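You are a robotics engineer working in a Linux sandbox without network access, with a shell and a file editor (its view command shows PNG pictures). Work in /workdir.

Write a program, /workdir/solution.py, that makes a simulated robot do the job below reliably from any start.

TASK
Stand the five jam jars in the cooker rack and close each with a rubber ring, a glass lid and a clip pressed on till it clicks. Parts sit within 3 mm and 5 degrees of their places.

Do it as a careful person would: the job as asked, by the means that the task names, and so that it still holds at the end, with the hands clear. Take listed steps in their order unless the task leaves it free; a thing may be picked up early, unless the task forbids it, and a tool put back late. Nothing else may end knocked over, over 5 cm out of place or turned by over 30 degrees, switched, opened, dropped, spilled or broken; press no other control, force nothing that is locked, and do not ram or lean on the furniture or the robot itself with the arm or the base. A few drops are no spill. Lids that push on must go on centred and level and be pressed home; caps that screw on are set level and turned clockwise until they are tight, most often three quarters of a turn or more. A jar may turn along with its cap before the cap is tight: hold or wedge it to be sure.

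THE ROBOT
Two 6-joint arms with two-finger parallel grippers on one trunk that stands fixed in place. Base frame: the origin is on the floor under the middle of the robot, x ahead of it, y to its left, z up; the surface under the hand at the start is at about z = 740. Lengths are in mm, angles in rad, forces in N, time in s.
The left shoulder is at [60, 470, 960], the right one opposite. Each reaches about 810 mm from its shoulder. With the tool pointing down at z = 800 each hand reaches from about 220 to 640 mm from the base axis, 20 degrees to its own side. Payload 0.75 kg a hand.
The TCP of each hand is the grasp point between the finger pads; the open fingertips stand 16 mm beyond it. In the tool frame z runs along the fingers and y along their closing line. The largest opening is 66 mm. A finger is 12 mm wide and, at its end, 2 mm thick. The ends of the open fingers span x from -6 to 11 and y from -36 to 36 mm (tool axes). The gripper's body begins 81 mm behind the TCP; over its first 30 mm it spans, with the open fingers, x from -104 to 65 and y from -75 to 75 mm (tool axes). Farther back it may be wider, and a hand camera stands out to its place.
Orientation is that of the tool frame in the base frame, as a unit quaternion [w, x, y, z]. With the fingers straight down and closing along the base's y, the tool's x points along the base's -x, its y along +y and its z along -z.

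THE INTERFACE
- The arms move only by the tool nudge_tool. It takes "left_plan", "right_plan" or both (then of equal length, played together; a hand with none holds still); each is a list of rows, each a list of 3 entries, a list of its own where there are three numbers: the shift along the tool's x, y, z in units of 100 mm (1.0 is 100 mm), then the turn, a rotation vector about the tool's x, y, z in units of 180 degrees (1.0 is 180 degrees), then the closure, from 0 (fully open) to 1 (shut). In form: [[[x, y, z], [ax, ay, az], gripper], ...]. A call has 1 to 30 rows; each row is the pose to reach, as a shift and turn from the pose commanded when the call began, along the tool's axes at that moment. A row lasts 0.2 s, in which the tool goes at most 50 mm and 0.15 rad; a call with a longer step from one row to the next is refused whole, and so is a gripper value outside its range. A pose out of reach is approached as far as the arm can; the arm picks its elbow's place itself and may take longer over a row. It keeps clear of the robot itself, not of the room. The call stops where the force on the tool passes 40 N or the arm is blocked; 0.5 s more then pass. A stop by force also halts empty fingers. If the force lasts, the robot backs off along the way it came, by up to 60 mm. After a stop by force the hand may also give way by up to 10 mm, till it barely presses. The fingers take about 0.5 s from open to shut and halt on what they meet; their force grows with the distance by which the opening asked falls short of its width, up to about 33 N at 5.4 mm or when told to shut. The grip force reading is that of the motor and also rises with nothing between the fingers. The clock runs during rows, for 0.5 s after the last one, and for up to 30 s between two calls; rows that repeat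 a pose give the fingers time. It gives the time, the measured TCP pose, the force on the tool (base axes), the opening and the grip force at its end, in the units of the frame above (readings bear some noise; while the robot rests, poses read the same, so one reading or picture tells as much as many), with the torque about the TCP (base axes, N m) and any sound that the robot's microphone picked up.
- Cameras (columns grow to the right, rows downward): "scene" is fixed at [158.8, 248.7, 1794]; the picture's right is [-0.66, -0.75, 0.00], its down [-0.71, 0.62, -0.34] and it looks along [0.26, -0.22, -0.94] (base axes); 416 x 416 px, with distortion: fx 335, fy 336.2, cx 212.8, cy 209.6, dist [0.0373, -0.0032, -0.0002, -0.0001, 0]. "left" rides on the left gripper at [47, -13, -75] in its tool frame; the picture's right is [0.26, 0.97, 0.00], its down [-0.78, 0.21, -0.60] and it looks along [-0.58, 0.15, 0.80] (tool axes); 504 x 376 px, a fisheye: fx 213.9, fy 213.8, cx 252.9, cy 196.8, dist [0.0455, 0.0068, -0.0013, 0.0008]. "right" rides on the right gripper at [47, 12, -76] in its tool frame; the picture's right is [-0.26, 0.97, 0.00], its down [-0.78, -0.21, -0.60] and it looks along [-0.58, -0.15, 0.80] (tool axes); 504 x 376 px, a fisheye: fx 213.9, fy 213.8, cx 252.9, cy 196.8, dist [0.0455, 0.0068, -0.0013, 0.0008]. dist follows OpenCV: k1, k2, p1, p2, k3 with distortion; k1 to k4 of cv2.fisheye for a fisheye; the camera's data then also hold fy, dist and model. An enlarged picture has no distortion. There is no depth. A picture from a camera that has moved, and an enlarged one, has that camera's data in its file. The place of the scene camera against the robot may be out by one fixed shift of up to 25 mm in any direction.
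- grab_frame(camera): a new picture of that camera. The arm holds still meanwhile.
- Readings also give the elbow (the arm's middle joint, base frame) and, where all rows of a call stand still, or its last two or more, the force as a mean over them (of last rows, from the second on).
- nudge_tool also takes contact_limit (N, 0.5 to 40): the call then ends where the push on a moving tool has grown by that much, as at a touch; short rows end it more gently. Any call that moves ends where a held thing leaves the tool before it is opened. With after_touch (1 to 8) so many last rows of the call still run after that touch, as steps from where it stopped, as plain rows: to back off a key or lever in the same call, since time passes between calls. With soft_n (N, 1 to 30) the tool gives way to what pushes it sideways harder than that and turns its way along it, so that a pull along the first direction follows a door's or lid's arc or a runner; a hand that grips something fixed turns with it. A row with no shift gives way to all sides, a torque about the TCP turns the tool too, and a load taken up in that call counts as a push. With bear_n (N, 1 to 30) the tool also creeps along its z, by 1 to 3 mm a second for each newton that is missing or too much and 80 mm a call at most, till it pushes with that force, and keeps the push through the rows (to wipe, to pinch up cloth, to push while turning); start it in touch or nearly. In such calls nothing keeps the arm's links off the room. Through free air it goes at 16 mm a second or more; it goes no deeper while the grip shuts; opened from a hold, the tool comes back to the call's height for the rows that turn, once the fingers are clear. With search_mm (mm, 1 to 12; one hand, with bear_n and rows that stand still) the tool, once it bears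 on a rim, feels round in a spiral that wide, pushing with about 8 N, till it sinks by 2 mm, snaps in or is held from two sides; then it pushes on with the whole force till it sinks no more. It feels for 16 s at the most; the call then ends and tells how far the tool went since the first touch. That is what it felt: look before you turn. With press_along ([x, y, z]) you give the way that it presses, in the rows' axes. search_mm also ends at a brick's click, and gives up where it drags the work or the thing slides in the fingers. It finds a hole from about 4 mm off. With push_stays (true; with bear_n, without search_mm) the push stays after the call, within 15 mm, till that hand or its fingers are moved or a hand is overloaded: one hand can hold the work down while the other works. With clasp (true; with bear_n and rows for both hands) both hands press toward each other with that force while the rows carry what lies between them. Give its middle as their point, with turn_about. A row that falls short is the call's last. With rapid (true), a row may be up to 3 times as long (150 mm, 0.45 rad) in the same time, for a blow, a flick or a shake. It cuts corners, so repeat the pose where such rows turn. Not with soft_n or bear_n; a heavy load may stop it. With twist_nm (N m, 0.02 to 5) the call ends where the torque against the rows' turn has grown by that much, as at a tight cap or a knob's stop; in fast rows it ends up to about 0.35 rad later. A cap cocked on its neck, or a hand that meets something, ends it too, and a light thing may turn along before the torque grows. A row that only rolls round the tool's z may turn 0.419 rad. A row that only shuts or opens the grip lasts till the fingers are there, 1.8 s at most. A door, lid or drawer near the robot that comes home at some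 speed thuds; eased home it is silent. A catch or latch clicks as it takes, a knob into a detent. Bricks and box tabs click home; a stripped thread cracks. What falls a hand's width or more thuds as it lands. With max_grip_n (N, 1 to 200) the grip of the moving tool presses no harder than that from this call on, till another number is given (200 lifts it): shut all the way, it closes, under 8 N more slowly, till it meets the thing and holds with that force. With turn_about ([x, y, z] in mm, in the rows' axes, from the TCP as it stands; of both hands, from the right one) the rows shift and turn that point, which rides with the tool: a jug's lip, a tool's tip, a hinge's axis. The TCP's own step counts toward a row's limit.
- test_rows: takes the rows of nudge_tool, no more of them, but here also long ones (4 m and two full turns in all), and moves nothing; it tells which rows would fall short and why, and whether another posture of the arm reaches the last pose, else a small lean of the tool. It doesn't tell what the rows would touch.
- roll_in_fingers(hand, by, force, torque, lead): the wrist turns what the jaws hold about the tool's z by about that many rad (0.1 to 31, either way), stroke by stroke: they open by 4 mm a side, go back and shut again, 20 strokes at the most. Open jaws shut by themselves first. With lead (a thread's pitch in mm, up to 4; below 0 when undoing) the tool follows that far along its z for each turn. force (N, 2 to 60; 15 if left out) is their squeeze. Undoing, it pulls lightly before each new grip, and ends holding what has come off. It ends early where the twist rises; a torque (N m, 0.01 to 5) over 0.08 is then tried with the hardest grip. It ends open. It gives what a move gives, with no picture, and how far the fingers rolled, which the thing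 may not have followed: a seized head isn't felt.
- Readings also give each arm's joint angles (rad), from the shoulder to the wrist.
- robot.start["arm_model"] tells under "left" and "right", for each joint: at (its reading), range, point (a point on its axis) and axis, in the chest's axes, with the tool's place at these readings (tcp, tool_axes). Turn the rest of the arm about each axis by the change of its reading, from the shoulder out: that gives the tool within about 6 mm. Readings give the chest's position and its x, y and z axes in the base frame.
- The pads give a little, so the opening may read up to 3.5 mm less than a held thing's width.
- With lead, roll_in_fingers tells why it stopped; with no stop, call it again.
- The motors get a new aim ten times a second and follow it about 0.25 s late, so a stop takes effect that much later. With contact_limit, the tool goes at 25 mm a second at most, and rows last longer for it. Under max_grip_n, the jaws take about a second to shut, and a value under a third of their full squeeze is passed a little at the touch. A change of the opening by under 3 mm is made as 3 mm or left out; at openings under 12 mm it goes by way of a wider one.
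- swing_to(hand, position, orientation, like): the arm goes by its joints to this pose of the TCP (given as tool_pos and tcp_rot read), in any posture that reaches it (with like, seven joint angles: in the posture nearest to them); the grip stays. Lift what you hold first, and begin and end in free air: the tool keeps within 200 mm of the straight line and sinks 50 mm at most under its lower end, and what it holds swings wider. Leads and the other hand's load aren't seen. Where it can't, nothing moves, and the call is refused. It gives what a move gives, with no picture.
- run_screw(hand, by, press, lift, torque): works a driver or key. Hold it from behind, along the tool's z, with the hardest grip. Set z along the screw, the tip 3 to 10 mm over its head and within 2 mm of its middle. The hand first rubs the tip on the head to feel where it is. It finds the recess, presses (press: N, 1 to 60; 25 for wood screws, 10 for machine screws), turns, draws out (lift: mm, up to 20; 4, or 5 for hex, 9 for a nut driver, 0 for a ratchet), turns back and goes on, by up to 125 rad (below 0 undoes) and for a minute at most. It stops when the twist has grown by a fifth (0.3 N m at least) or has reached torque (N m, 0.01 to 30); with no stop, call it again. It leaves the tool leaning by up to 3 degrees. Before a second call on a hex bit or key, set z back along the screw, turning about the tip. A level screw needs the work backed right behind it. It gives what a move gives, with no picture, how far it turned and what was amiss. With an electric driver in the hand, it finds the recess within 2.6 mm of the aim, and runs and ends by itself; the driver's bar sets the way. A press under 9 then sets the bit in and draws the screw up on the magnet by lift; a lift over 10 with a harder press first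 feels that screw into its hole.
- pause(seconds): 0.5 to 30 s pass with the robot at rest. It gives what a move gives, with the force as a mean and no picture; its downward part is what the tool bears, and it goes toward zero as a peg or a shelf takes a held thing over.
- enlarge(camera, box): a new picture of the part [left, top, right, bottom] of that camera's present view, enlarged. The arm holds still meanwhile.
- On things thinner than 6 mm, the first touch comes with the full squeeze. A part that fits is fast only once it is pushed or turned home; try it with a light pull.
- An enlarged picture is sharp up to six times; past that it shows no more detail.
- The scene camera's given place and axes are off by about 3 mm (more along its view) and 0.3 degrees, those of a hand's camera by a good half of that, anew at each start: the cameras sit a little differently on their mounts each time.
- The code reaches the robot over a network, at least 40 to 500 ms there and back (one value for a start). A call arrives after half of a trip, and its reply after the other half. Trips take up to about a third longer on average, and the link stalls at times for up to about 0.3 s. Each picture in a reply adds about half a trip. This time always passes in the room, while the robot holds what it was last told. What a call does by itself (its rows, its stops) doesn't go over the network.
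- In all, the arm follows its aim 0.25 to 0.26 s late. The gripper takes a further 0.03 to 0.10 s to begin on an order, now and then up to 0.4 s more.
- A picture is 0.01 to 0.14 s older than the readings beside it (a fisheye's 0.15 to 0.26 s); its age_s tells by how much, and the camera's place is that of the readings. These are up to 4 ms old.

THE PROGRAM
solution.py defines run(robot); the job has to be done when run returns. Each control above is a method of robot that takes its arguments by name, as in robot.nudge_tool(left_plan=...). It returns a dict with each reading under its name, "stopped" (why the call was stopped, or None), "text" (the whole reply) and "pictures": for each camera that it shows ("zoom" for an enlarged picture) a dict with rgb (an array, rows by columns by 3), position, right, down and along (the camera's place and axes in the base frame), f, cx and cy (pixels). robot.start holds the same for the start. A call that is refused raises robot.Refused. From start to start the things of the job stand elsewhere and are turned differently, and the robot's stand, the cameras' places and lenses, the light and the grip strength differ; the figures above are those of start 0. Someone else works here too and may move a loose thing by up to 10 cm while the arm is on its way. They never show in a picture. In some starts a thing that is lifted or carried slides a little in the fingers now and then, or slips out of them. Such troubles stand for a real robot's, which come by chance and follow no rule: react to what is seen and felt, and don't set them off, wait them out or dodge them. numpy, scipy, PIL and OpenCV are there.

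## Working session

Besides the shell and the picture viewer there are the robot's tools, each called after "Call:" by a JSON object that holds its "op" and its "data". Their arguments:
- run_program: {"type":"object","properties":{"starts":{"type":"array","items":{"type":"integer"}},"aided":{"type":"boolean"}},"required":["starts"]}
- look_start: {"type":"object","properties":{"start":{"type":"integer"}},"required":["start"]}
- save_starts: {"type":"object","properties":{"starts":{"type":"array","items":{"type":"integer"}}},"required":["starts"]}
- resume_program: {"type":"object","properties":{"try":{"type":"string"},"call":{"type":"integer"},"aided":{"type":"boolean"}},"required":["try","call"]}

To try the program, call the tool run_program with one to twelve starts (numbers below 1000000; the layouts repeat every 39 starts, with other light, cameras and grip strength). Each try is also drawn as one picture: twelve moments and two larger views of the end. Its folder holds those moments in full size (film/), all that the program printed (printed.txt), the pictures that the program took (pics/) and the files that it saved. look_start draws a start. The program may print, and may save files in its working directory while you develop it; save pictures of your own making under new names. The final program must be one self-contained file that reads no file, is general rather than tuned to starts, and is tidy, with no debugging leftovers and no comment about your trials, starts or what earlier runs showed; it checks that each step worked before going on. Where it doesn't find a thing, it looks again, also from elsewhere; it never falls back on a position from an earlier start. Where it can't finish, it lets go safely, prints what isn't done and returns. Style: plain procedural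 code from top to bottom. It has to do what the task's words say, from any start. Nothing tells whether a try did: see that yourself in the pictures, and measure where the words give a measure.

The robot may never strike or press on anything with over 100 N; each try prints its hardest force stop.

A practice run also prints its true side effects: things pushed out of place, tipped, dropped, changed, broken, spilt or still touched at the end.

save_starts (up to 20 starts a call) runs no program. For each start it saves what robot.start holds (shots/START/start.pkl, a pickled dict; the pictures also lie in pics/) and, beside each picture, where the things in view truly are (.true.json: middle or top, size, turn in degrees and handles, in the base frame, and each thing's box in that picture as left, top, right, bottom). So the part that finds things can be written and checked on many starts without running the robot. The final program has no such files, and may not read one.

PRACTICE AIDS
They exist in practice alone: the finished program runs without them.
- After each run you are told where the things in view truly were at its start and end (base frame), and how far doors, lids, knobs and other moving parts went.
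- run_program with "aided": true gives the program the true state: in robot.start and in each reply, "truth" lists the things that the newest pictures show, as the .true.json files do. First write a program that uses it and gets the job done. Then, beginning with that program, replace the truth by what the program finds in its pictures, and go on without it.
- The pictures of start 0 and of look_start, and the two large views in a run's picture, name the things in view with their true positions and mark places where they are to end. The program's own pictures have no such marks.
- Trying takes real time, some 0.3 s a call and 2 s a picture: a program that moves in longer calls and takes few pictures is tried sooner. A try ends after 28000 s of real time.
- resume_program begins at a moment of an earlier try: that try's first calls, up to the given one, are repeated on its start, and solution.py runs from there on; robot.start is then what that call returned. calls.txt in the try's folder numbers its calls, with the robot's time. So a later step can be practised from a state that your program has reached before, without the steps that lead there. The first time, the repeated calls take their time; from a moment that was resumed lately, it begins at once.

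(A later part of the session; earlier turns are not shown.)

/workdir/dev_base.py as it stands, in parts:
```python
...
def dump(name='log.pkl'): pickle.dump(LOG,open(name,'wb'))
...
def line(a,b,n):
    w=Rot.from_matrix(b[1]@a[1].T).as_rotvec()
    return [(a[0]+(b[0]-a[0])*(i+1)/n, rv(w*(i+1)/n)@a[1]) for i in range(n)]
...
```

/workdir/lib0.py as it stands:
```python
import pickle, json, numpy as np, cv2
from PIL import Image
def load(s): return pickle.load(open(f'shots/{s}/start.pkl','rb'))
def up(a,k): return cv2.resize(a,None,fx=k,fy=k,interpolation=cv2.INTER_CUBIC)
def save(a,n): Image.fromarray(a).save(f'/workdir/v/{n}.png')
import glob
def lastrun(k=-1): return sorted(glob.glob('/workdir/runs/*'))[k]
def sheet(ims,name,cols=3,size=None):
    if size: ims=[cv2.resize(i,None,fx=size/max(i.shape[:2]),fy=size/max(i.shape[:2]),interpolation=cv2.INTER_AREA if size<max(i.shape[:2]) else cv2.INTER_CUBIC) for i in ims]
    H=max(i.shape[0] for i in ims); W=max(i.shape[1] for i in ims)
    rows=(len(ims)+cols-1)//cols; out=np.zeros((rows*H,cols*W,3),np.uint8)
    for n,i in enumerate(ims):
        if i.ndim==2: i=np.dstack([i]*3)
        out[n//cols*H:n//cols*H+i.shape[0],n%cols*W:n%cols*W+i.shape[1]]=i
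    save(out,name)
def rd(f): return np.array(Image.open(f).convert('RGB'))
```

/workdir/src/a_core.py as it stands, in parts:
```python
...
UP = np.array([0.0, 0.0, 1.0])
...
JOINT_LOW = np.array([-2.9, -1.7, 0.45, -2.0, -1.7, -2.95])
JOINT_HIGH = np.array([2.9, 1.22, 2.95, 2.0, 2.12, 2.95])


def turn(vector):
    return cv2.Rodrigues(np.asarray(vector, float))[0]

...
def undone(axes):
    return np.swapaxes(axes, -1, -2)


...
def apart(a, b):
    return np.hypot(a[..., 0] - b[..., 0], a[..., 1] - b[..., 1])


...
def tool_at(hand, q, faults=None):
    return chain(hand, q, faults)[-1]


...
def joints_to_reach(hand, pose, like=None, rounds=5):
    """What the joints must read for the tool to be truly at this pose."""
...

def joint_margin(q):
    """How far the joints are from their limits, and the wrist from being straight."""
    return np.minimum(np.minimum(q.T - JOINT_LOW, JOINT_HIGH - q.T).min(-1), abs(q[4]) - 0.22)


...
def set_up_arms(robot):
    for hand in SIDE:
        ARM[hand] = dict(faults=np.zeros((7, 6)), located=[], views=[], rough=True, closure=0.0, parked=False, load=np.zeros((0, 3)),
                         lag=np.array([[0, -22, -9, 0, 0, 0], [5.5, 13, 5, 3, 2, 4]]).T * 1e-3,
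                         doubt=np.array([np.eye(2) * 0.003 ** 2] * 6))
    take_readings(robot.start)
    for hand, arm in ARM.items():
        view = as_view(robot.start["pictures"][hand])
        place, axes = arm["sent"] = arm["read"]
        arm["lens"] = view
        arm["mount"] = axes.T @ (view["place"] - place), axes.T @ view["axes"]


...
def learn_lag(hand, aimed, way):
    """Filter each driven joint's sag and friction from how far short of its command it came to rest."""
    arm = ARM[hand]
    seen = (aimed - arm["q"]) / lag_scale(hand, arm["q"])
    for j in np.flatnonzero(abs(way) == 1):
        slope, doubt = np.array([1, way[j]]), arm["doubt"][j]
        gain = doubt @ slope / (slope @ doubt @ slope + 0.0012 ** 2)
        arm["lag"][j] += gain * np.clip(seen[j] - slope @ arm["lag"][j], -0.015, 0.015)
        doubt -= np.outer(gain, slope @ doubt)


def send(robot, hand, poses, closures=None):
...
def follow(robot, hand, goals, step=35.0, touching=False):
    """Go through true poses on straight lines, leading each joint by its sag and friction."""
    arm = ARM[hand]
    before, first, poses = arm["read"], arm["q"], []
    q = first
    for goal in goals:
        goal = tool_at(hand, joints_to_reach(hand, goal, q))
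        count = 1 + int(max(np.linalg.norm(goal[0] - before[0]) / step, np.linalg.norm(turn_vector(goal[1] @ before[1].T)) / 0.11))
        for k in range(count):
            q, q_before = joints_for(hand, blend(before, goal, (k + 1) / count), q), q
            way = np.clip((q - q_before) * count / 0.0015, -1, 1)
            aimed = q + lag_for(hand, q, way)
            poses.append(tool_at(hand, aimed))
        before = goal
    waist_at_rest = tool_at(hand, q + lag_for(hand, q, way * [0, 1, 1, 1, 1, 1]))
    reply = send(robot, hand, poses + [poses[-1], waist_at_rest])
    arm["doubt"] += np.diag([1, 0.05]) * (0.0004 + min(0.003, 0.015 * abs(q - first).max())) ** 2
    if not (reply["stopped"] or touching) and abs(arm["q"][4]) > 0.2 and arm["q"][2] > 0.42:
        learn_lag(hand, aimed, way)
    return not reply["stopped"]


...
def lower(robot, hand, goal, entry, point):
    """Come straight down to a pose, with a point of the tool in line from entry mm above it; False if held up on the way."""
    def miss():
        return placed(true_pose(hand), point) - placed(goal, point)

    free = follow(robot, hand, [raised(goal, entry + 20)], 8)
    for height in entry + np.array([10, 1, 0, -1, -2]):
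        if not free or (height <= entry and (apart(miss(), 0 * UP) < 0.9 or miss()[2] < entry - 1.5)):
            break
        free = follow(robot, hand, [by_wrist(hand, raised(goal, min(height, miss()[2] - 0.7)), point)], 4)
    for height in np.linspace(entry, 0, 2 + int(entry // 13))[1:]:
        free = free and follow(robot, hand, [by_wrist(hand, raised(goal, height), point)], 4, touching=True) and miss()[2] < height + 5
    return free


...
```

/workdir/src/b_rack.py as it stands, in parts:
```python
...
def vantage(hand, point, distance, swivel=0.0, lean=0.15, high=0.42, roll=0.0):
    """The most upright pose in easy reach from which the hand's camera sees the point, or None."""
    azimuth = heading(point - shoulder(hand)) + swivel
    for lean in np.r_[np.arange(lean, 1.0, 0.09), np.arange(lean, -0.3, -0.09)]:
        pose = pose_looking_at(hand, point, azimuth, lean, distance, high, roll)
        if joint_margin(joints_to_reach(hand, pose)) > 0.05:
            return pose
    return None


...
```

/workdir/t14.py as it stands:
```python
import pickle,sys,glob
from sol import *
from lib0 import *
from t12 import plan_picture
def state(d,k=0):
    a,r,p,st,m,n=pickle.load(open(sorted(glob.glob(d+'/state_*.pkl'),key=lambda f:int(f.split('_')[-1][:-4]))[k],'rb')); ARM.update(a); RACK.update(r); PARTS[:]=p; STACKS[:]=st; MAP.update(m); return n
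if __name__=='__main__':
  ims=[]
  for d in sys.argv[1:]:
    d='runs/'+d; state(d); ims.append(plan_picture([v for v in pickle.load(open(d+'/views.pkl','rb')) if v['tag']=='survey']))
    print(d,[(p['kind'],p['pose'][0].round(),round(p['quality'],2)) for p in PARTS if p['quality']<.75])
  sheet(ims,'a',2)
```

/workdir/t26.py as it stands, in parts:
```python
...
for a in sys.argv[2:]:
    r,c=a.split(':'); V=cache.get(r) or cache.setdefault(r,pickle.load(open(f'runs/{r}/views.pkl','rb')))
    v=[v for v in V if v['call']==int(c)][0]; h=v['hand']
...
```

View /workdir/v/a.png

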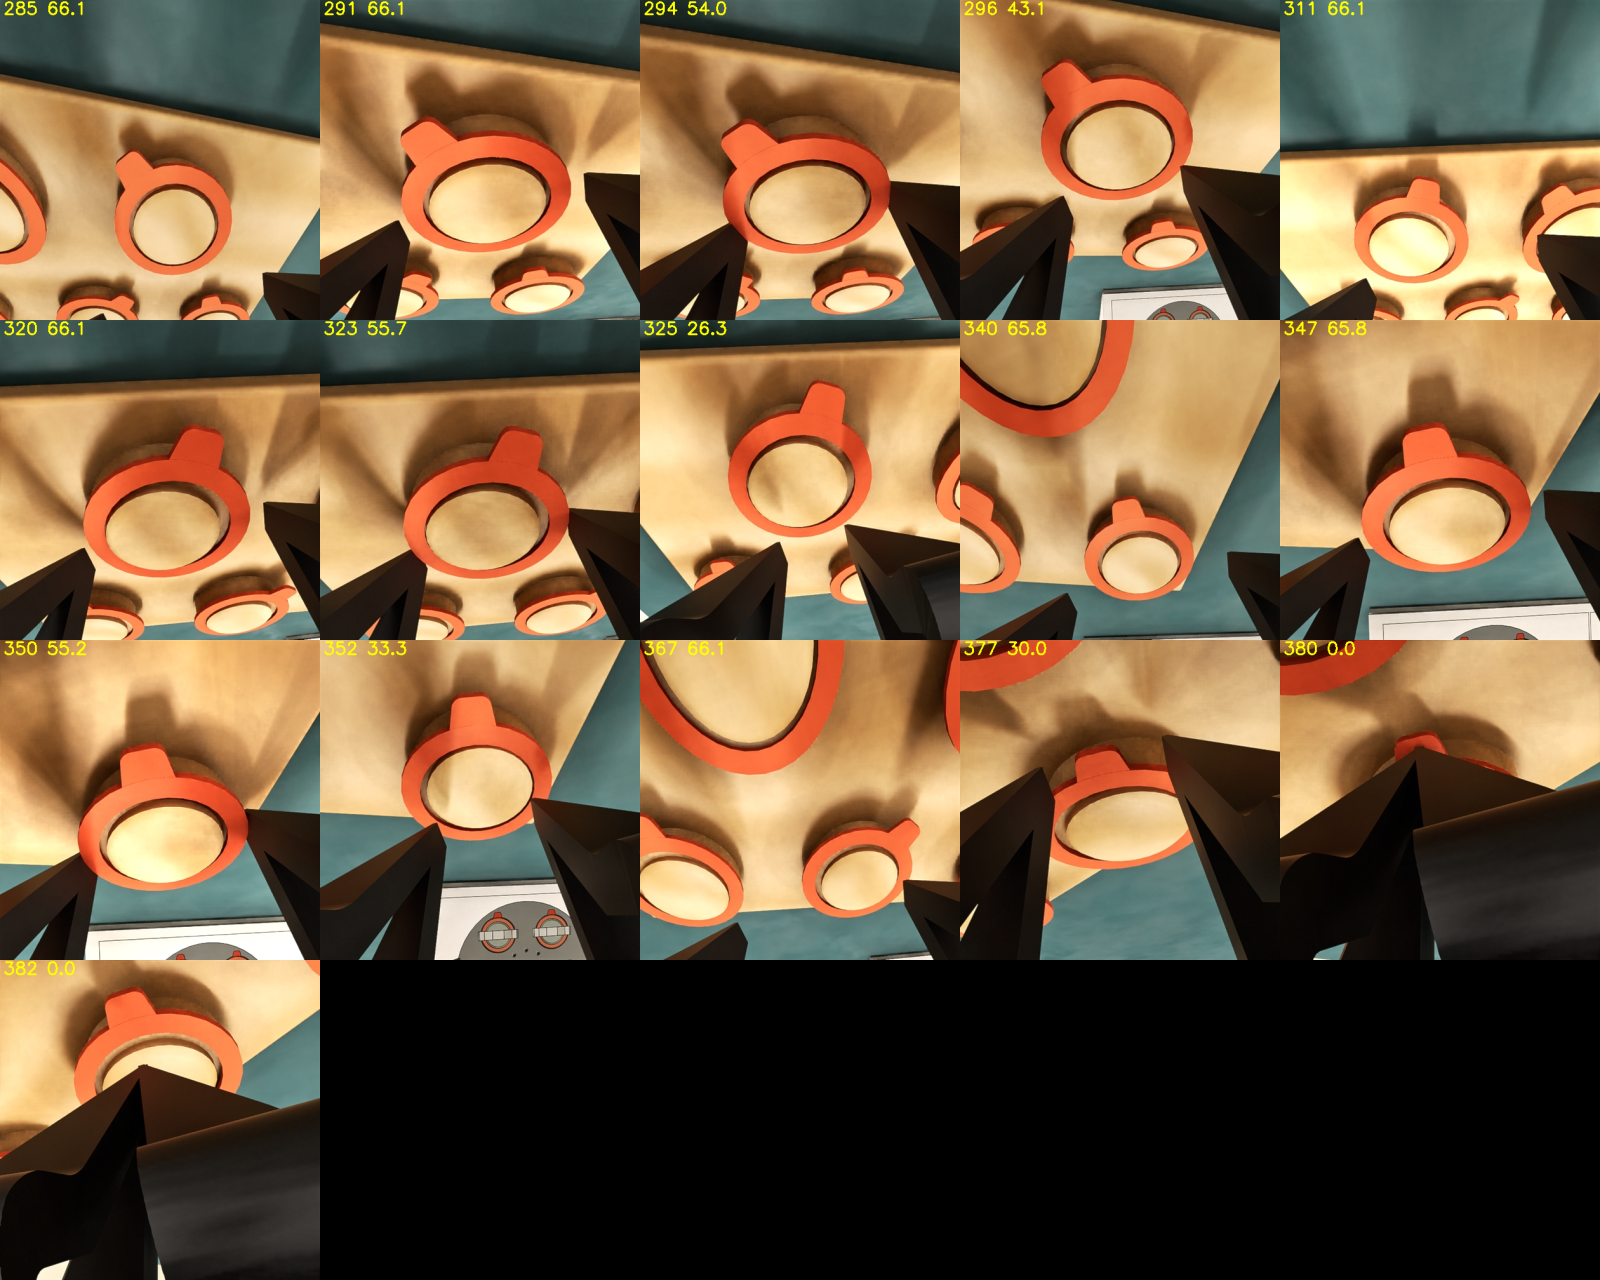

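```bash
cd /workdir && python3 - <<'E'
import pickle,re,numpy as np
for s in (0,1,2,4,5,6):
    L=pickle.load(open(f'runs/023_start{s}/log.pkl','rb')); T=open(f'runs/023_start{s}/out.txt').read()
    for m in re.finditer(r'\[(\d+)\] grip ring',T):
        c=int(m.group(1)); es=[e for e in L if c<=e['call']<c+45]; h=es[0]['hands'][0]; out=[]
        for e in es:
            g=e['rep'][h+'_finger_gap']; out.append(f"{g:.1f}"+('s' if e['n'].startswith('swing') else '')+('!' if e['rep'].get('stopped') else ''))
            if g>20: break
        print(s,c,h[0],'%.0fN'%es[0]['rep'][h+'_grasp_force'],' '.join(out))
E
```

```text
0 317 r 33N 10.4 10.4 10.4 10.4s 10.4 10.4 10.4 10.4 10.4 10.4 26.4
0 343 r 33N 11.1 10.7 10.7 10.7s 10.7 10.7 10.7 10.7 10.7 10.5 10.5 10.5 10.5s 10.5 10.5 10.5 10.5 10.5 10.5 25.7
0 380 r 33N 10.9 10.9 10.9 10.9s 10.9 10.9 10.9 10.9 10.9 10.7 25.7
0 406 r 33N 11.6 11.6 11.6 11.6s 11.6 11.6 11.6 11.6 11.6 11.6 11.6 26.5
0 433 r 33N 11.4 11.4 11.4 11.4s 11.4 11.4 11.4 11.4 11.4 11.4 11.4 26.4
1 318 r 33N 11.3 11.2 10.4 10.4s 10.4 10.4 10.4 10.4 10.4 10.4 25.6
1 344 r 34N 11.9 11.9 11.9 11.9s 11.9 11.9 11.9 11.9 11.9 11.9 25.9
1 370 r 33N 11.2 11.2 11.2 11.2s 11.2 11.2 11.2 11.2 11.2 11.2 11.0 25.9
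1 399 r 33N 11.3 11.3 11.3 11.3s 11.3 11.3 11.3 11.3 11.3 11.3 26.3
1 425 r 33N 11.2 11.2 11.2 11.2s 11.2 11.2 11.2 11.2 11.2 10.8 10.8 10.8 10.8s 10.8 10.8 10.8 10.8 10.6 10.3 26.3
2 350 r 33N 10.6 10.6 10.6 0.0s! 26.0
2 379 r 33N 11.4 11.4 11.4 11.4s 11.4 11.4 11.4 11.4 11.4 10.6 25.6
2 410 l 33N 10.8 10.8 0.0! 26.0
2 438 r 32N 11.0 11.0 11.0 11.0s 11.0 11.0 11.0 11.0 11.0 11.0 11.0 11.0 11.0 26.0
2 470 l 33N 11.6 11.6 11.6 11.6s 11.6 11.6 11.6 11.6 11.6 11.6 11.6 25.6
2 502 r 33N 12.2 12.2 12.2 12.2s 12.2 12.2 12.2 12.2 10.8 10.8 10.4 26.4
2 532 l 33N 11.2 11.2 11.0 11.2s 11.2 11.2 11.0 11.0 11.0 11.0 11.0 11.2 26.2
2 562 r 33N 11.2 11.2 11.2 11.2s 11.2 11.2 11.2 11.2 11.2 11.2 26.4
4 334 r 33N 11.2 11.2 9.6 9.8s 9.8 9.8 9.8 9.8s 9.8 9.8 9.8 9.8 9.8 9.4 25.4
4 367 r 33N 11.4 11.4 11.4 11.4s 11.4 11.4 11.4 11.4 11.4 11.2 26.2
4 395 r 33N 11.8 11.8 11.8 11.8s 11.8 9.6 9.6 9.6 9.6 9.6 9.6 9.6 0.0! 25.9
4 432 r 33N 11.4 11.4 11.4 11.4s 11.4 11.4 11.4 11.4 11.4 11.4 11.4 11.4 26.2
4 460 r 33N 9.9 9.9 9.9 9.9s 9.9 9.9 9.9 9.9 9.9 9.8 9.8 9.8 9.8s 9.8 9.8 9.8 9.8 9.8 9.8 9.8 25.8
4 511 r 33N 11.2 11.2 11.2 11.2s 11.2 11.0 11.0 11.0 11.0 11.0 11.0 26.1
5 359 r 33N 11.9 11.9 11.6 11.6s 11.9 11.6 11.6 11.6 11.6 11.6 25.7
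5 385 r 33N 11.9 11.9 11.9 11.9s 11.9 11.9 11.9 11.9 11.9 11.9 25.9
5 411 r 33N 10.8 10.8 10.8 10.8s 10.8 10.8 10.8 10.8 10.8 10.8 25.9
5 437 r 34N 10.8 10.8 10.8 10.8s 10.8 10.8 10.8 10.8 10.8 10.5 25.4
5 463 r 33N 11.9 11.9 11.9 11.9s 11.9 11.9 11.9 11.9 11.9 11.9 25.9
6 334 r 33N 10.4 10.4 10.4 10.4s 10.4 10.4 10.4 10.4 10.4 10.4 10.4 26.3
6 362 r 33N 10.6 10.6 10.6 10.6s 10.6 10.6 10.6 10.6 10.6 10.6 10.6 10.6 10.6 10.6s 10.6 10.6 10.6 10.6 10.6 10.6 10.6 10.6 10.4 10.4 10.4s 10.4 10.4 10.4 10.4 10.4 10.4 10.4 10.4 25.5
6 415 r 33N 11.8 11.8 11.8 10.1s 10.1 10.1 10.1 10.1 10.1 10.1 26.3
6 454 r 33N 12.3 12.3 12.3 10.9s 10.9 10.9 10.9 10.9 10.9 10.9 10.4 10.4 10.4 10.4s 10.4 10.4 10.4 10.4 10.4 10.4 26.3
6 492 r 33N 10.9 10.9 10.9 10.9s 10.9 10.9 10.9 10.9 10.9 10.9 25.8
```

```bash
cd /workdir && cat runs/023_start*/out.txt | grep "TEXT\|STOP\|REFUSED" | sed 's/^\[[0-9]*\] //; s/[0-9.-]\+/N/g' | sort | uniq -c | sort -rn | cut -c1-260 | head -20; grep -h "real" runs/023_start*/out.txt; python3 - <<'E'
import pickle,glob,numpy as np
np.set_printoptions(precision=1,suppress=True,linewidth=200)
for f in sorted(glob.glob('runs/023_start*/state_[34]*.pkl')):
    a=pickle.load(open(f,'rb'))[0]; print(f[9:],[(a[h]['lag'].T*1e3).round().astype(int).tolist() for h in a])
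E
cat exp/e9.py | head -30; cat t12.py; cat t15b.py | head -30
```

```text
     87 TEXT right hand out of reach, approached as far as the arm can: row N (row N: the arm would meet the robot's body; short by N mm and N rad)
     81 STOP stopped in row N (right hand): the force on the tool passed its limit at N N (the readings are from after the stop); the commanded pose is now the measured one
     50 STOP stopped in row N (left hand): the force on the tool passed its limit at N N (the readings are from after the stop); the commanded pose is now the measured one
     38 TEXT left hand out of reach, approached as far as the arm can: row N (row N: the arm would meet the robot's body; short by N mm and N rad)
     19 TEXT left hand out of reach, approached as far as the arm can: row N (row N: the arm would meet the other arm; short by N mm and N rad)
     17 TEXT right hand out of reach, approached as far as the arm can: row N (row N: joint N at its end (N is at the shoulder); short by N mm and N rad)
     11 SWING REFUSED [ N  N  N  N  N N]
      9 STOP stopped in row N (right hand): the arm was blocked (hand on something outside); the commanded pose is now the measured one
      5 SWING REFUSED [N N N  N N N]
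      4 SWING REFUSED [ N  N   N  N  N N]
      4 STOP stopped in row N (left hand): the held thing left the tool; the commanded pose is now the measured one
      3 SWING REFUSED [N N N N  N N ]
      3 SWING REFUSED [ N  N  N  N  N  N]
      3 STOP stopped in row N (left hand): the arm was blocked (hand on the other arm); the commanded pose is now the measured one
      2 TEXT heard: thud
      2 SWING REFUSED [ N  N  N N   N N]
      1 TEXT right hand out of reach, approached as far as the arm can: row N (row N: the arm can't take that pose from this posture; short by N mm and N rad)
      1 TEXT right hand out of reach, approached as far as the arm can: row N (row N: joint N, N at its end (N is at the shoulder); short by N mm and N rad)
      1 TEXT left hand out of reach, approached as far as the arm can: row N (row N: the arm is stretched; short by N mm and N rad)
      1 SWING REFUSED [N N N N N N]
[3097] real 7497.65 cpu 307.94
[1831] real 5145.44 cpu 208.34
[2411] real 4446.3 cpu 226.94
[1019] real 1450.43 cpu 251.71
[4730] real 14915.31 cpu 334.41
[4294] real 11327.45 cpu 287.08
start0/state_303.pkl [[[2, -26, -10, 1, -1, -4], [6, 14, 8, 2, 2, 5]], [[0, -22, -9, 0, 0, 0], [6, 13, 5, 3, 2, 4]]]
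start0/state_449.pkl [[[2, -24, -13, 1, 2, -6], [6, 14, 8, 2, 2, 5]], [[-1, -22, -8, -4, -4, 1], [6, 14, 6, 1, 0, 3]]]
start1/state_304.pkl [[[3, -26, -14, 0, 0, 3], [5, 14, 5, 3, 1, 5]], [[0, -25, -7, -2, -6, 4], [5, 15, 7, 3, 0, 3]]]
start1/state_451.pkl [[[3, -24, -15, 1, -1, 0], [5, 14, 6, 3, 1, 5]], [[0, -21, -11, 2, 3, -2], [5, 15, 8, 3, 1, 4]]]
start2/state_337.pkl [[[-1, -23, -12, 1, -2, 4], [5, 13, 6, 1, 3, 4]], [[0, -22, -9, 0, 0, 0], [6, 13, 5, 3, 2, 4]]]
start4/state_321.pkl [[[0, -21, -19, 5, 6, 5], [4, 12, 5, 3, 0, 5]], [[-1, -18, -19, 4, 5, -6], [5, 13, 8, 1, 2, 6]]]
start5/state_343.pkl [[[0, -25, -13, 0, 3, -5], [5, 13, 7, 5, 2, 6]], [[0, -30, 3, 0, -15, -1], [6, 14, 5, 2, 0, 2]]]
start5/state_478.pkl [[[0, -25, -12, -2, 2, -5], [5, 14, 6, 5, 2, 6]], [[0, -23, -12, 0, 1, -2], [7, 14, 8, -1, 1, 1]]]
start6/state_321.pkl [[[-1, -25, -10, -3, 0, 0], [4, 15, 5, 4, 0, 7]], [[0, -22, -9, 0, 0, 0], [6, 13, 5, 3, 2, 4]]]
def main(robot):
    resume(robot,'019_start6'); hand='right'; make_way_for(robot,hand); arm=ARM[hand]
    rings=sorted([p for p in PARTS if p['kind']=='ring'],key=lambda p:p['pose'][0][0])
    for part,(gap,force,tab,deep) in zip(rings,((0,200,1,6),(0,3,0,6),(0,200,0,6),(54,200,0,6),(54,200,0,2))):
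        TAG[0]=f'{gap},{force},{tab},{deep}'; say('---',TAG[0])
        az=heading(part['pose'][0]-shoulder(hand))
        goal=tips_at(part['pose'][0]-1.5*UP,aim(az,np.radians(25)))
        travel(robot,hand,raised(goal,HOVER),joints_to_reach(hand,goal))
        pose=sight(robot,hand,part); t=heading(pose[1][:,0]); say('tab',np.degrees(wrap(t-az)))
        if tab:
            a=t if abs(wrap(t-az))<np.pi/2 else t+np.pi
            goal=tips_at(pose[0]+35*flat(t)-deep*UP,aim(a,np.radians(25))); set_gap(robot,hand,30)
        else:
            a=min(az+np.radians(np.arange(-60,61,10)),key=lambda a:tab_cost(a-t)+abs(a-az)*.1)
            goal=tips_at(pose[0]-deep*UP,aim(a,np.radians(25)))
        follow(robot,hand,[raised(goal,40)],20)
        lower(robot,hand,goal,deep+5,FINGERTIP.mean(0)); say('miss',true_pose(hand)[0]-goal[0])
        pts=circle(pose[0],44)
        r=set_gap(robot,hand,gap,force); say('grip',r[hand+'_finger_gap'],r[hand+'_grasp_force'])
        held=composed(inverted(true_pose(hand)),pose); p0=true_pose(hand)
        for up in (0,3,7,14,25):
            if up: follow(robot,hand,[raised(p0,up)],3)
            r=LOG[-1]['rep']; say('lifted',true_pose(hand)[0]-p0[0],r[hand+'_finger_gap'],r[hand+'_grasp_force'],arm['force'])
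            h=in_hand(look(robot,hand,pts+(true_pose(hand)[0]-p0[0])),'ring',held)
            if h is not None: say('     in tool',placed(h,[0,0,1]))
        if r[hand+'_grasp_force']>.4 and r[hand+'_finger_gap']>5: lower(robot,hand,raised(goal,1),5,FINGERTIP.mean(0))
        let_go(robot,hand,30 if tab else 66); set_gap(robot,hand,66)
import pickle,sys,time,glob
from sol import *
from lib0 import *
from t2 import mosaic
np.set_printoptions(precision=0,suppress=True,linewidth=200)
def plan_picture(V,grain=2.0):
    x,y=np.meshgrid(np.arange(900,160,-grain),np.arange(800,-620,-grain),indexing='ij'); G=np.stack([x,y,0*x+TABLE+5],-1)
    S=np.zeros(G.shape); W=np.zeros(x.shape)
    for v in V:
        px=project(v,G); im=sample(cv2.GaussianBlur(v['rgb'].astype(np.float32),(0,0),.8),px); w=np.exp(-((px-252)**2).sum(-1)/2/50**2)*np.isfinite(im[...,0])
        S+=np.nan_to_num(im)*w[...,None]; W+=w
    im=np.uint8(S/(W[...,None]+1e-30)); c=np.round((G-CELLS[0,0])[...,:2]/CELL).astype(int); H=MAP['height'][c[...,0],c[...,1]]; R=MAP['room'][c[...,0],c[...,1]]
    for M,col in ((H>745,(255,0,255)),(H>860,(255,0,0)),(R>45,(0,255,0))): cv2.drawContours(im,cv2.findContours(np.uint8(M),cv2.RETR_LIST,1)[0],-1,col,1)
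    to=lambda p:(int((800-p[1])/grain),int((900-p[0])/grain))
    for o in obstacles(): cv2.circle(im,to(o),int(o[2]/grain),(0,0,255),1)
    for p in PARTS:
        cv2.putText(im,f"{p['kind'][0]}{p['quality']*100:.0f}",to(p['pose'][0]+[-30,20,0]),0,.4,(255,255,0),1)
        if p['kind'] in('ring','clip'): cv2.line(im,to(p['pose'][0]),to(placed(p['pose'],[36,0,0])),(255,255,255),1)
    return im
if __name__=='__main__':
  ims=[]
  for s in map(int,sys.argv[1:]):
    A=pickle.load(open(f'runs/011_start{s}/views.pkl','rb')); V=[v for v in A if v['tag']=='survey']; t=time.time()
    RACK.update(V[0]['rack']); RACK['handles']=find_handles([v for v in A if v['tag']=='cal']); STACKS[:]=[dict(place=p,done=0) for p in on_rack(SOCKETS)]; PARTS.clear()
    for k in MAP: MAP[k][:]=0
    for v in V:
        d=v['axes']@[(252-v['cx'])/v['f'],(252-v['cy'])/v['f'],1]; c=v['place']+d*(TABLE-v['place'][2])/d[2]
        update_map(v,c); note_parts(v,c)
    print(s,[missing(k) for k in KINDS],[p['pose'][0][2] for p in PARTS if p['kind']=='ring'],time.time()-t); ims.append(plan_picture(V))
  sheet(ims,'a',2)
import pickle,sys,glob,time
from sol import *
from t14 import state
def show(m):
    return f"{m['hand'][0].upper()}{np.degrees(np.arcsin(-m['hold'][1][2,0])):.0f}:{m['cost']:.1f}"+(f"@{np.degrees(heading(m['end'][1][:,0])):.0f}" if m['stack'] else f">({m['end'][0][0]:.0f},{m['end'][0][1]:.0f})")
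for d in sys.argv[1:]:
    state('runs/'+d); drop_false_parts(); STACKS.sort(key=lambda s:-s['place'][0]); [st.update(tab=0,done=1) for st in STACKS]
    PARTS[:]=[p for p in PARTS if p['kind']!='jar']; out=[]; t=time.time()
    for st in sorted(STACKS,key=lambda s:-apart(s["place"],shoulder("right"))):
        for _ in range(3):
            m=plan_move([p for p in PARTS if p['kind']=='ring'],st)
            if m is None: out.append('NONE'); break
            out.append(show(m))
            if m['stack'] is st: forget(m['part']); st['done']+=1; break
            m['part']['pose']=m['end']
        out.append('|')
    print(d,RACK['centre'].round(),' '.join(out),f'{time.time()-t:.0f}s',flush=True)
```

```bash
cd /workdir && for s in 0 1 2 4 5 6; do echo "== $s"; grep -n "TEXT\|STOP\|REFUSED" runs/023_start$s/out.txt | grep -v "held thing" | head -4 | cut -c1-200; grep -n "other arm" runs/023_start$s/out.txt | head -2 | cut -c1-200; done; grep -B12 -m1 "other arm" runs/023_start1/out.txt runs/023_start0/out.txt runs/023_start4/out.txt | cut -c1-190 | cut -d/ -f2-
```

```text
== 0
235:[859] TEXT right hand out of reach, approached as far as the arm can: row 4 (row 4: the arm would meet the robot's body; short by 9.0 mm and 0.0 rad)
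237:[861] TEXT right hand out of reach, approached as far as the arm can: row 4 (row 4: the arm would meet the robot's body; short by 5.0 mm and 0.0 rad)
238:[862] TEXT right hand out of reach, approached as far as the arm can: row 10 (row 10: the arm would meet the robot's body; short by 5.0 mm and 0.0 rad)
239:[863] TEXT right hand out of reach, approached as far as the arm can: row 12 (row 12: the arm would meet the robot's body; short by 5.0 mm and 0.0 rad)
283:[939] STOP stopped in row 12 (left hand): the arm was blocked (hand on the other arm); the commanded pose is now the measured one
288:[943] TEXT left hand out of reach, approached as far as the arm can: row 12 (row 12: the arm would meet the other arm; short by 9.0 mm and 0.017 rad)
== 1
164:[588] TEXT right hand out of reach, approached as far as the arm can: row 4 (row 4: the arm would meet the robot's body; short by 12.0 mm and 0.0 rad)
166:[590] TEXT right hand out of reach, approached as far as the arm can: row 4 (row 4: the arm would meet the robot's body; short by 3.0 mm and 0.0 rad)
167:[591] TEXT right hand out of reach, approached as far as the arm can: row 11 (row 11: the arm would meet the robot's body; short by 6.0 mm and 0.0 rad)
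168:[592] TEXT right hand out of reach, approached as far as the arm can: row 12 (row 12: the arm would meet the robot's body; short by 5.0 mm and 0.0 rad)
208:[640] TEXT left hand out of reach, approached as far as the arm can: row 23 (row 23: the arm would meet the other arm; short by 9.0 mm and 0.017 rad)
242:[700] TEXT left hand out of reach, approached as far as the arm can: row 23 (row 23: the arm would meet the other arm; short by 17.0 mm and 0.017 rad)
== 2
384:[1376] STOP stopped in row 3 (left hand): the force on the tool passed its limit at 40 N (the readings are from after the stop); the commanded pose is now the measured one
== 4
142:[535] TEXT left hand out of reach, approached as far as the arm can: row 2 (row 2: the arm would meet the robot's body; short by 7.0 mm and 0.0 rad)
143:[536] TEXT left hand out of reach, approached as far as the arm can: row 2 (row 2: the arm would meet the robot's body; short by 3.0 mm and 0.0 rad)
144:[537] TEXT left hand out of reach, approached as far as the arm can: row 4 (row 4: the arm would meet the robot's body; short by 3.0 mm and 0.0 rad)
145:[538] TEXT left hand out of reach, approached as far as the arm can: row 7 (row 7: the arm would meet the robot's body; short by 6.0 mm and 0.0 rad)
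== 5
872:[3363] STOP stopped in row 3 (left hand): the force on the tool passed its limit at 40 N (the readings are from after the stop); the commanded pose is now the measured one
== 6
195:[663] SWING REFUSED [-0.1  0.1  2.2  0.9  1.   1.1]
696:[2665] SWING REFUSED [ 0.4  0.8  1.1  1.   1.3 -1.8]
882:[3390] TEXT heard: thud
023_start1/out.txt-[629] TEXT right hand out of reach, approached as far as the arm can: row 18 (row 18: the arm would meet the robot's body; short by 7.0 mm and 0.017 rad)
023_start1/out.txt-[631] TEXT right hand out of reach, approached as far as the arm can: row 13 (row 13: the arm would meet the robot's body; short by 5.0 mm and 0.017 rad)
023_start1/out.txt-[631] NOT GRIPPED [  8.8 -13.9  83.8] F [-0.7  1.   2.8]
023_start1/out.txt-[636] rack seen [-4.6  1.1  0. ] -2.06
023_start1/out.txt-[636] MOVE clip right -40 66 2.11 [292.2  23.3 740.1] -> [580.6 -83.8 821.4] seat
023_start1/out.txt-[637] STOP stopped in row 4 (right hand): the force on the tool passed its limit at 44 N (the readings are from after the stop); the commanded pose is now the measure
023_start1/out.txt-[637] TEXT right hand out of reach, approached as far as the arm can: row 4 (row 4: joint 2 at its end (1 is at the shoulder); short by 30.0 mm and 0.052 rad)
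023_start1/out.txt-[638] STOP stopped in row 4 (right hand): the force on the tool passed its limit at 47 N (the readings are from after the stop); the commanded pose is now the measure
023_start1/out.txt-[638] TEXT right hand out of reach, approached as far as the arm can: row 4 (row 4: joint 2 at its end (1 is at the shoulder); short by 13.0 mm and 0.017 rad)
023_start1/out.txt-[639] STOP stopped in row 4 (right hand): the force on the tool passed its limit at 51 N (the readings are from after the stop); the commanded pose is now the measure
023_start1/out.txt-[639] TEXT right hand out of reach, approached as far as the arm can: row 4 (row 4: joint 2 at its end (1 is at the shoulder); short by 11.0 mm and 0.017 rad)
023_start1/out.txt-[639] SWING REFUSED [0.9 0.8 0.6 0.  1.4 0. ]
023_start1/out.txt:[640] TEXT left hand out of reach, approached as far as the arm can: row 23 (row 23: the arm would meet the other arm; short by 9.0 mm and 0.017 rad)
--
023_start0/out.txt-[913] rack seen [7.2 0.4 0. ] 3.01
023_start0/out.txt-[913] MOVE clip right -40 66 3.16 [258.5 -25.8 740. ] -> [501.9 -89.7 821.4] seat
023_start0/out.txt-[916] STOP stopped in row 4 (right hand): the force on the tool passed its limit at 43 N (the readings are from after the stop); the commanded pose is now the measure
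023_start0/out.txt-[917] STOP stopped in row 4 (right hand): the force on the tool passed its limit at 55 N (the readings are from after the stop); the commanded pose is now the measure
023_start0/out.txt-[918] STOP stopped in row 4 (right hand): the force on the tool passed its limit at 40 N (the readings are from after the stop); the commanded pose is now the measure
023_start0/out.txt-[921] MOVE clip left -40 66 4.15 [428.4 323.7 740. ] -> [ 507.2 -102.5  821.4] seat
023_start0/out.txt-[922] STOP stopped in row 4 (right hand): the force on the tool passed its limit at 48 N (the readings are from after the stop); the commanded pose is now the measure
023_start0/out.txt-[926]   sight clip 0.99 [-0.   1.   0.2] deg [ 0.   0.  -0.2]
023_start0/out.txt-[933] grip clip 61.4 miss [-1.   0.3 -0.9] F [-1.4  1.4  3.4]
023_start0/out.txt-[935]   held clip 0.94 [ 0.7 -0.   0.4] deg [-0.3  0.1  0.3]
023_start0/out.txt-[935] room 4.78 0.12
023_start0/out.txt-[938] SWING REFUSED [ 0.9  1.   0.7  0.3  0.6 -0.4]
023_start0/out.txt:[939] STOP stopped in row 12 (left hand): the arm was blocked (hand on the other arm); the commanded pose is now the measured one
```

```bash
cd /workdir && cp -r src src_old2 && python3 - <<'E'
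import re
p='src/a_core.py'; s=open(p).read()
s=s.replace('''JOINT_HIGH = np.array([2.9, 1.22, 2.95, 2.0, 2.12, 2.95])
''','''JOINT_HIGH = np.array([2.9, 1.22, 2.95, 2.0, 2.12, 2.95])
TRUNK_EDGE = np.array([168.0, 831.0])
HAND_BALLS = np.array([[0, -33, -3, 27], [0, 33, -3, 27], [0, -21, -76, 62], [0, 21, -76, 62], [-45, 0, -105, 66.0]])
USUAL_LAG = np.array([[0, -22, -9, 0, 0, 0], [5.5, 13, 5, 3, 2, 4]]).T * 1e-3
''')
s=s.replace('''def joint_margin(q):
    """How far the joints are from their limits, and the wrist from being straight."""
    return np.minimum(np.minimum(q.T - JOINT_LOW, JOINT_HIGH - q.T).min(-1), abs(q[4]) - 0.22)
''','''def joint_margin(hand, q):
    """How far the joints are from their limits, the wrist from being straight, and the hand from the robot's trunk."""
    place, axes = tool_at(hand, q)
    balls = place[..., None, :] + HAND_BALLS[:, :3] @ undone(axes)
    from_trunk = (np.linalg.norm(np.maximum(balls[..., ::2] - TRUNK_EDGE, 0), axis=-1) - HAND_BALLS[:, 3]).min(-1)
    return np.min([np.minimum(q.T - JOINT_LOW, JOINT_HIGH - q.T).min(-1), abs(q[4]) - 0.22, (from_trunk - 8) / 150], 0)
''')
s=s.replace('''                         lag=np.array([[0, -22, -9, 0, 0, 0], [5.5, 13, 5, 3, 2, 4]]).T * 1e-3,
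                         doubt=np.array([np.eye(2) * 0.003 ** 2] * 6))''','''                         lag=USUAL_LAG.copy(), doubt=np.array([np.eye(2) * 0.003 ** 2] * 6))''')
s=s.replace('''        doubt -= np.outer(gain, slope @ doubt)
''','''        doubt -= np.outer(gain, slope @ doubt)
    arm["lag"] = np.clip(arm["lag"], USUAL_LAG - [0.022, 0.006], USUAL_LAG + [0.022, 0.006])
''')
s=s.replace('''    if not (reply["stopped"] or touching) and abs''','''    if not (reply["stopped"] or touching or "out of reach" in reply["text"]) and abs''')
s=s.replace('''    for height in np.linspace(entry, 0, 2 + int(entry // 13))[1:]:
''','''    free = free and apart(miss(), 0 * UP) < 3.5
    for height in np.linspace(entry, 0, 2 + int(entry // 13))[1:]:
''')
s=s.replace("False if held up on the way.","False if held up or out of line.")
open(p,'w').write(s)
p='src/b_rack.py'; s=open(p).read()
s=s.replace("joint_margin(joints_to_reach(hand, pose))","joint_margin(hand, joints_to_reach(hand, pose))")
open(p,'w').write(s)
E
python3 - <<'E'
import pickle,sys
sys.path.insert(0,'/workdir')
from lib0 import *
import os; os.chdir('/workdir')
ims=[]
for r in ('023_start2','023_start4','023_start6'):
    V=pickle.load(open(f'runs/{r}/views.pkl','rb'))
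    A=[v for v in V if v['tag']=='again' and v['call']<720]; print(r,[v['call'] for v in A])
    pickle.dump(A,open(f'again_{r}.pkl','wb'))
    for v in A:
        if v['call'] in (367,424,422,501,442,363,421,419,498): 
            im=v['rgb'].copy(); cv2.putText(im,f"{r[-1]} {v['call']}",(5,22),0,.7,(255,255,0),2); ims.append(im)
sheet(ims,'a',3,500)
E
```

```text
023_start2 [230, 247, 250, 253, 359, 362, 367, 418, 421, 424, 672, 717]
023_start4 [274, 279, 357, 416, 419, 422, 491, 496, 501, 546, 566, 586, 631, 646, 662, 709]
023_start6 [213, 221, 229, 291, 434, 439, 442, 677]
```

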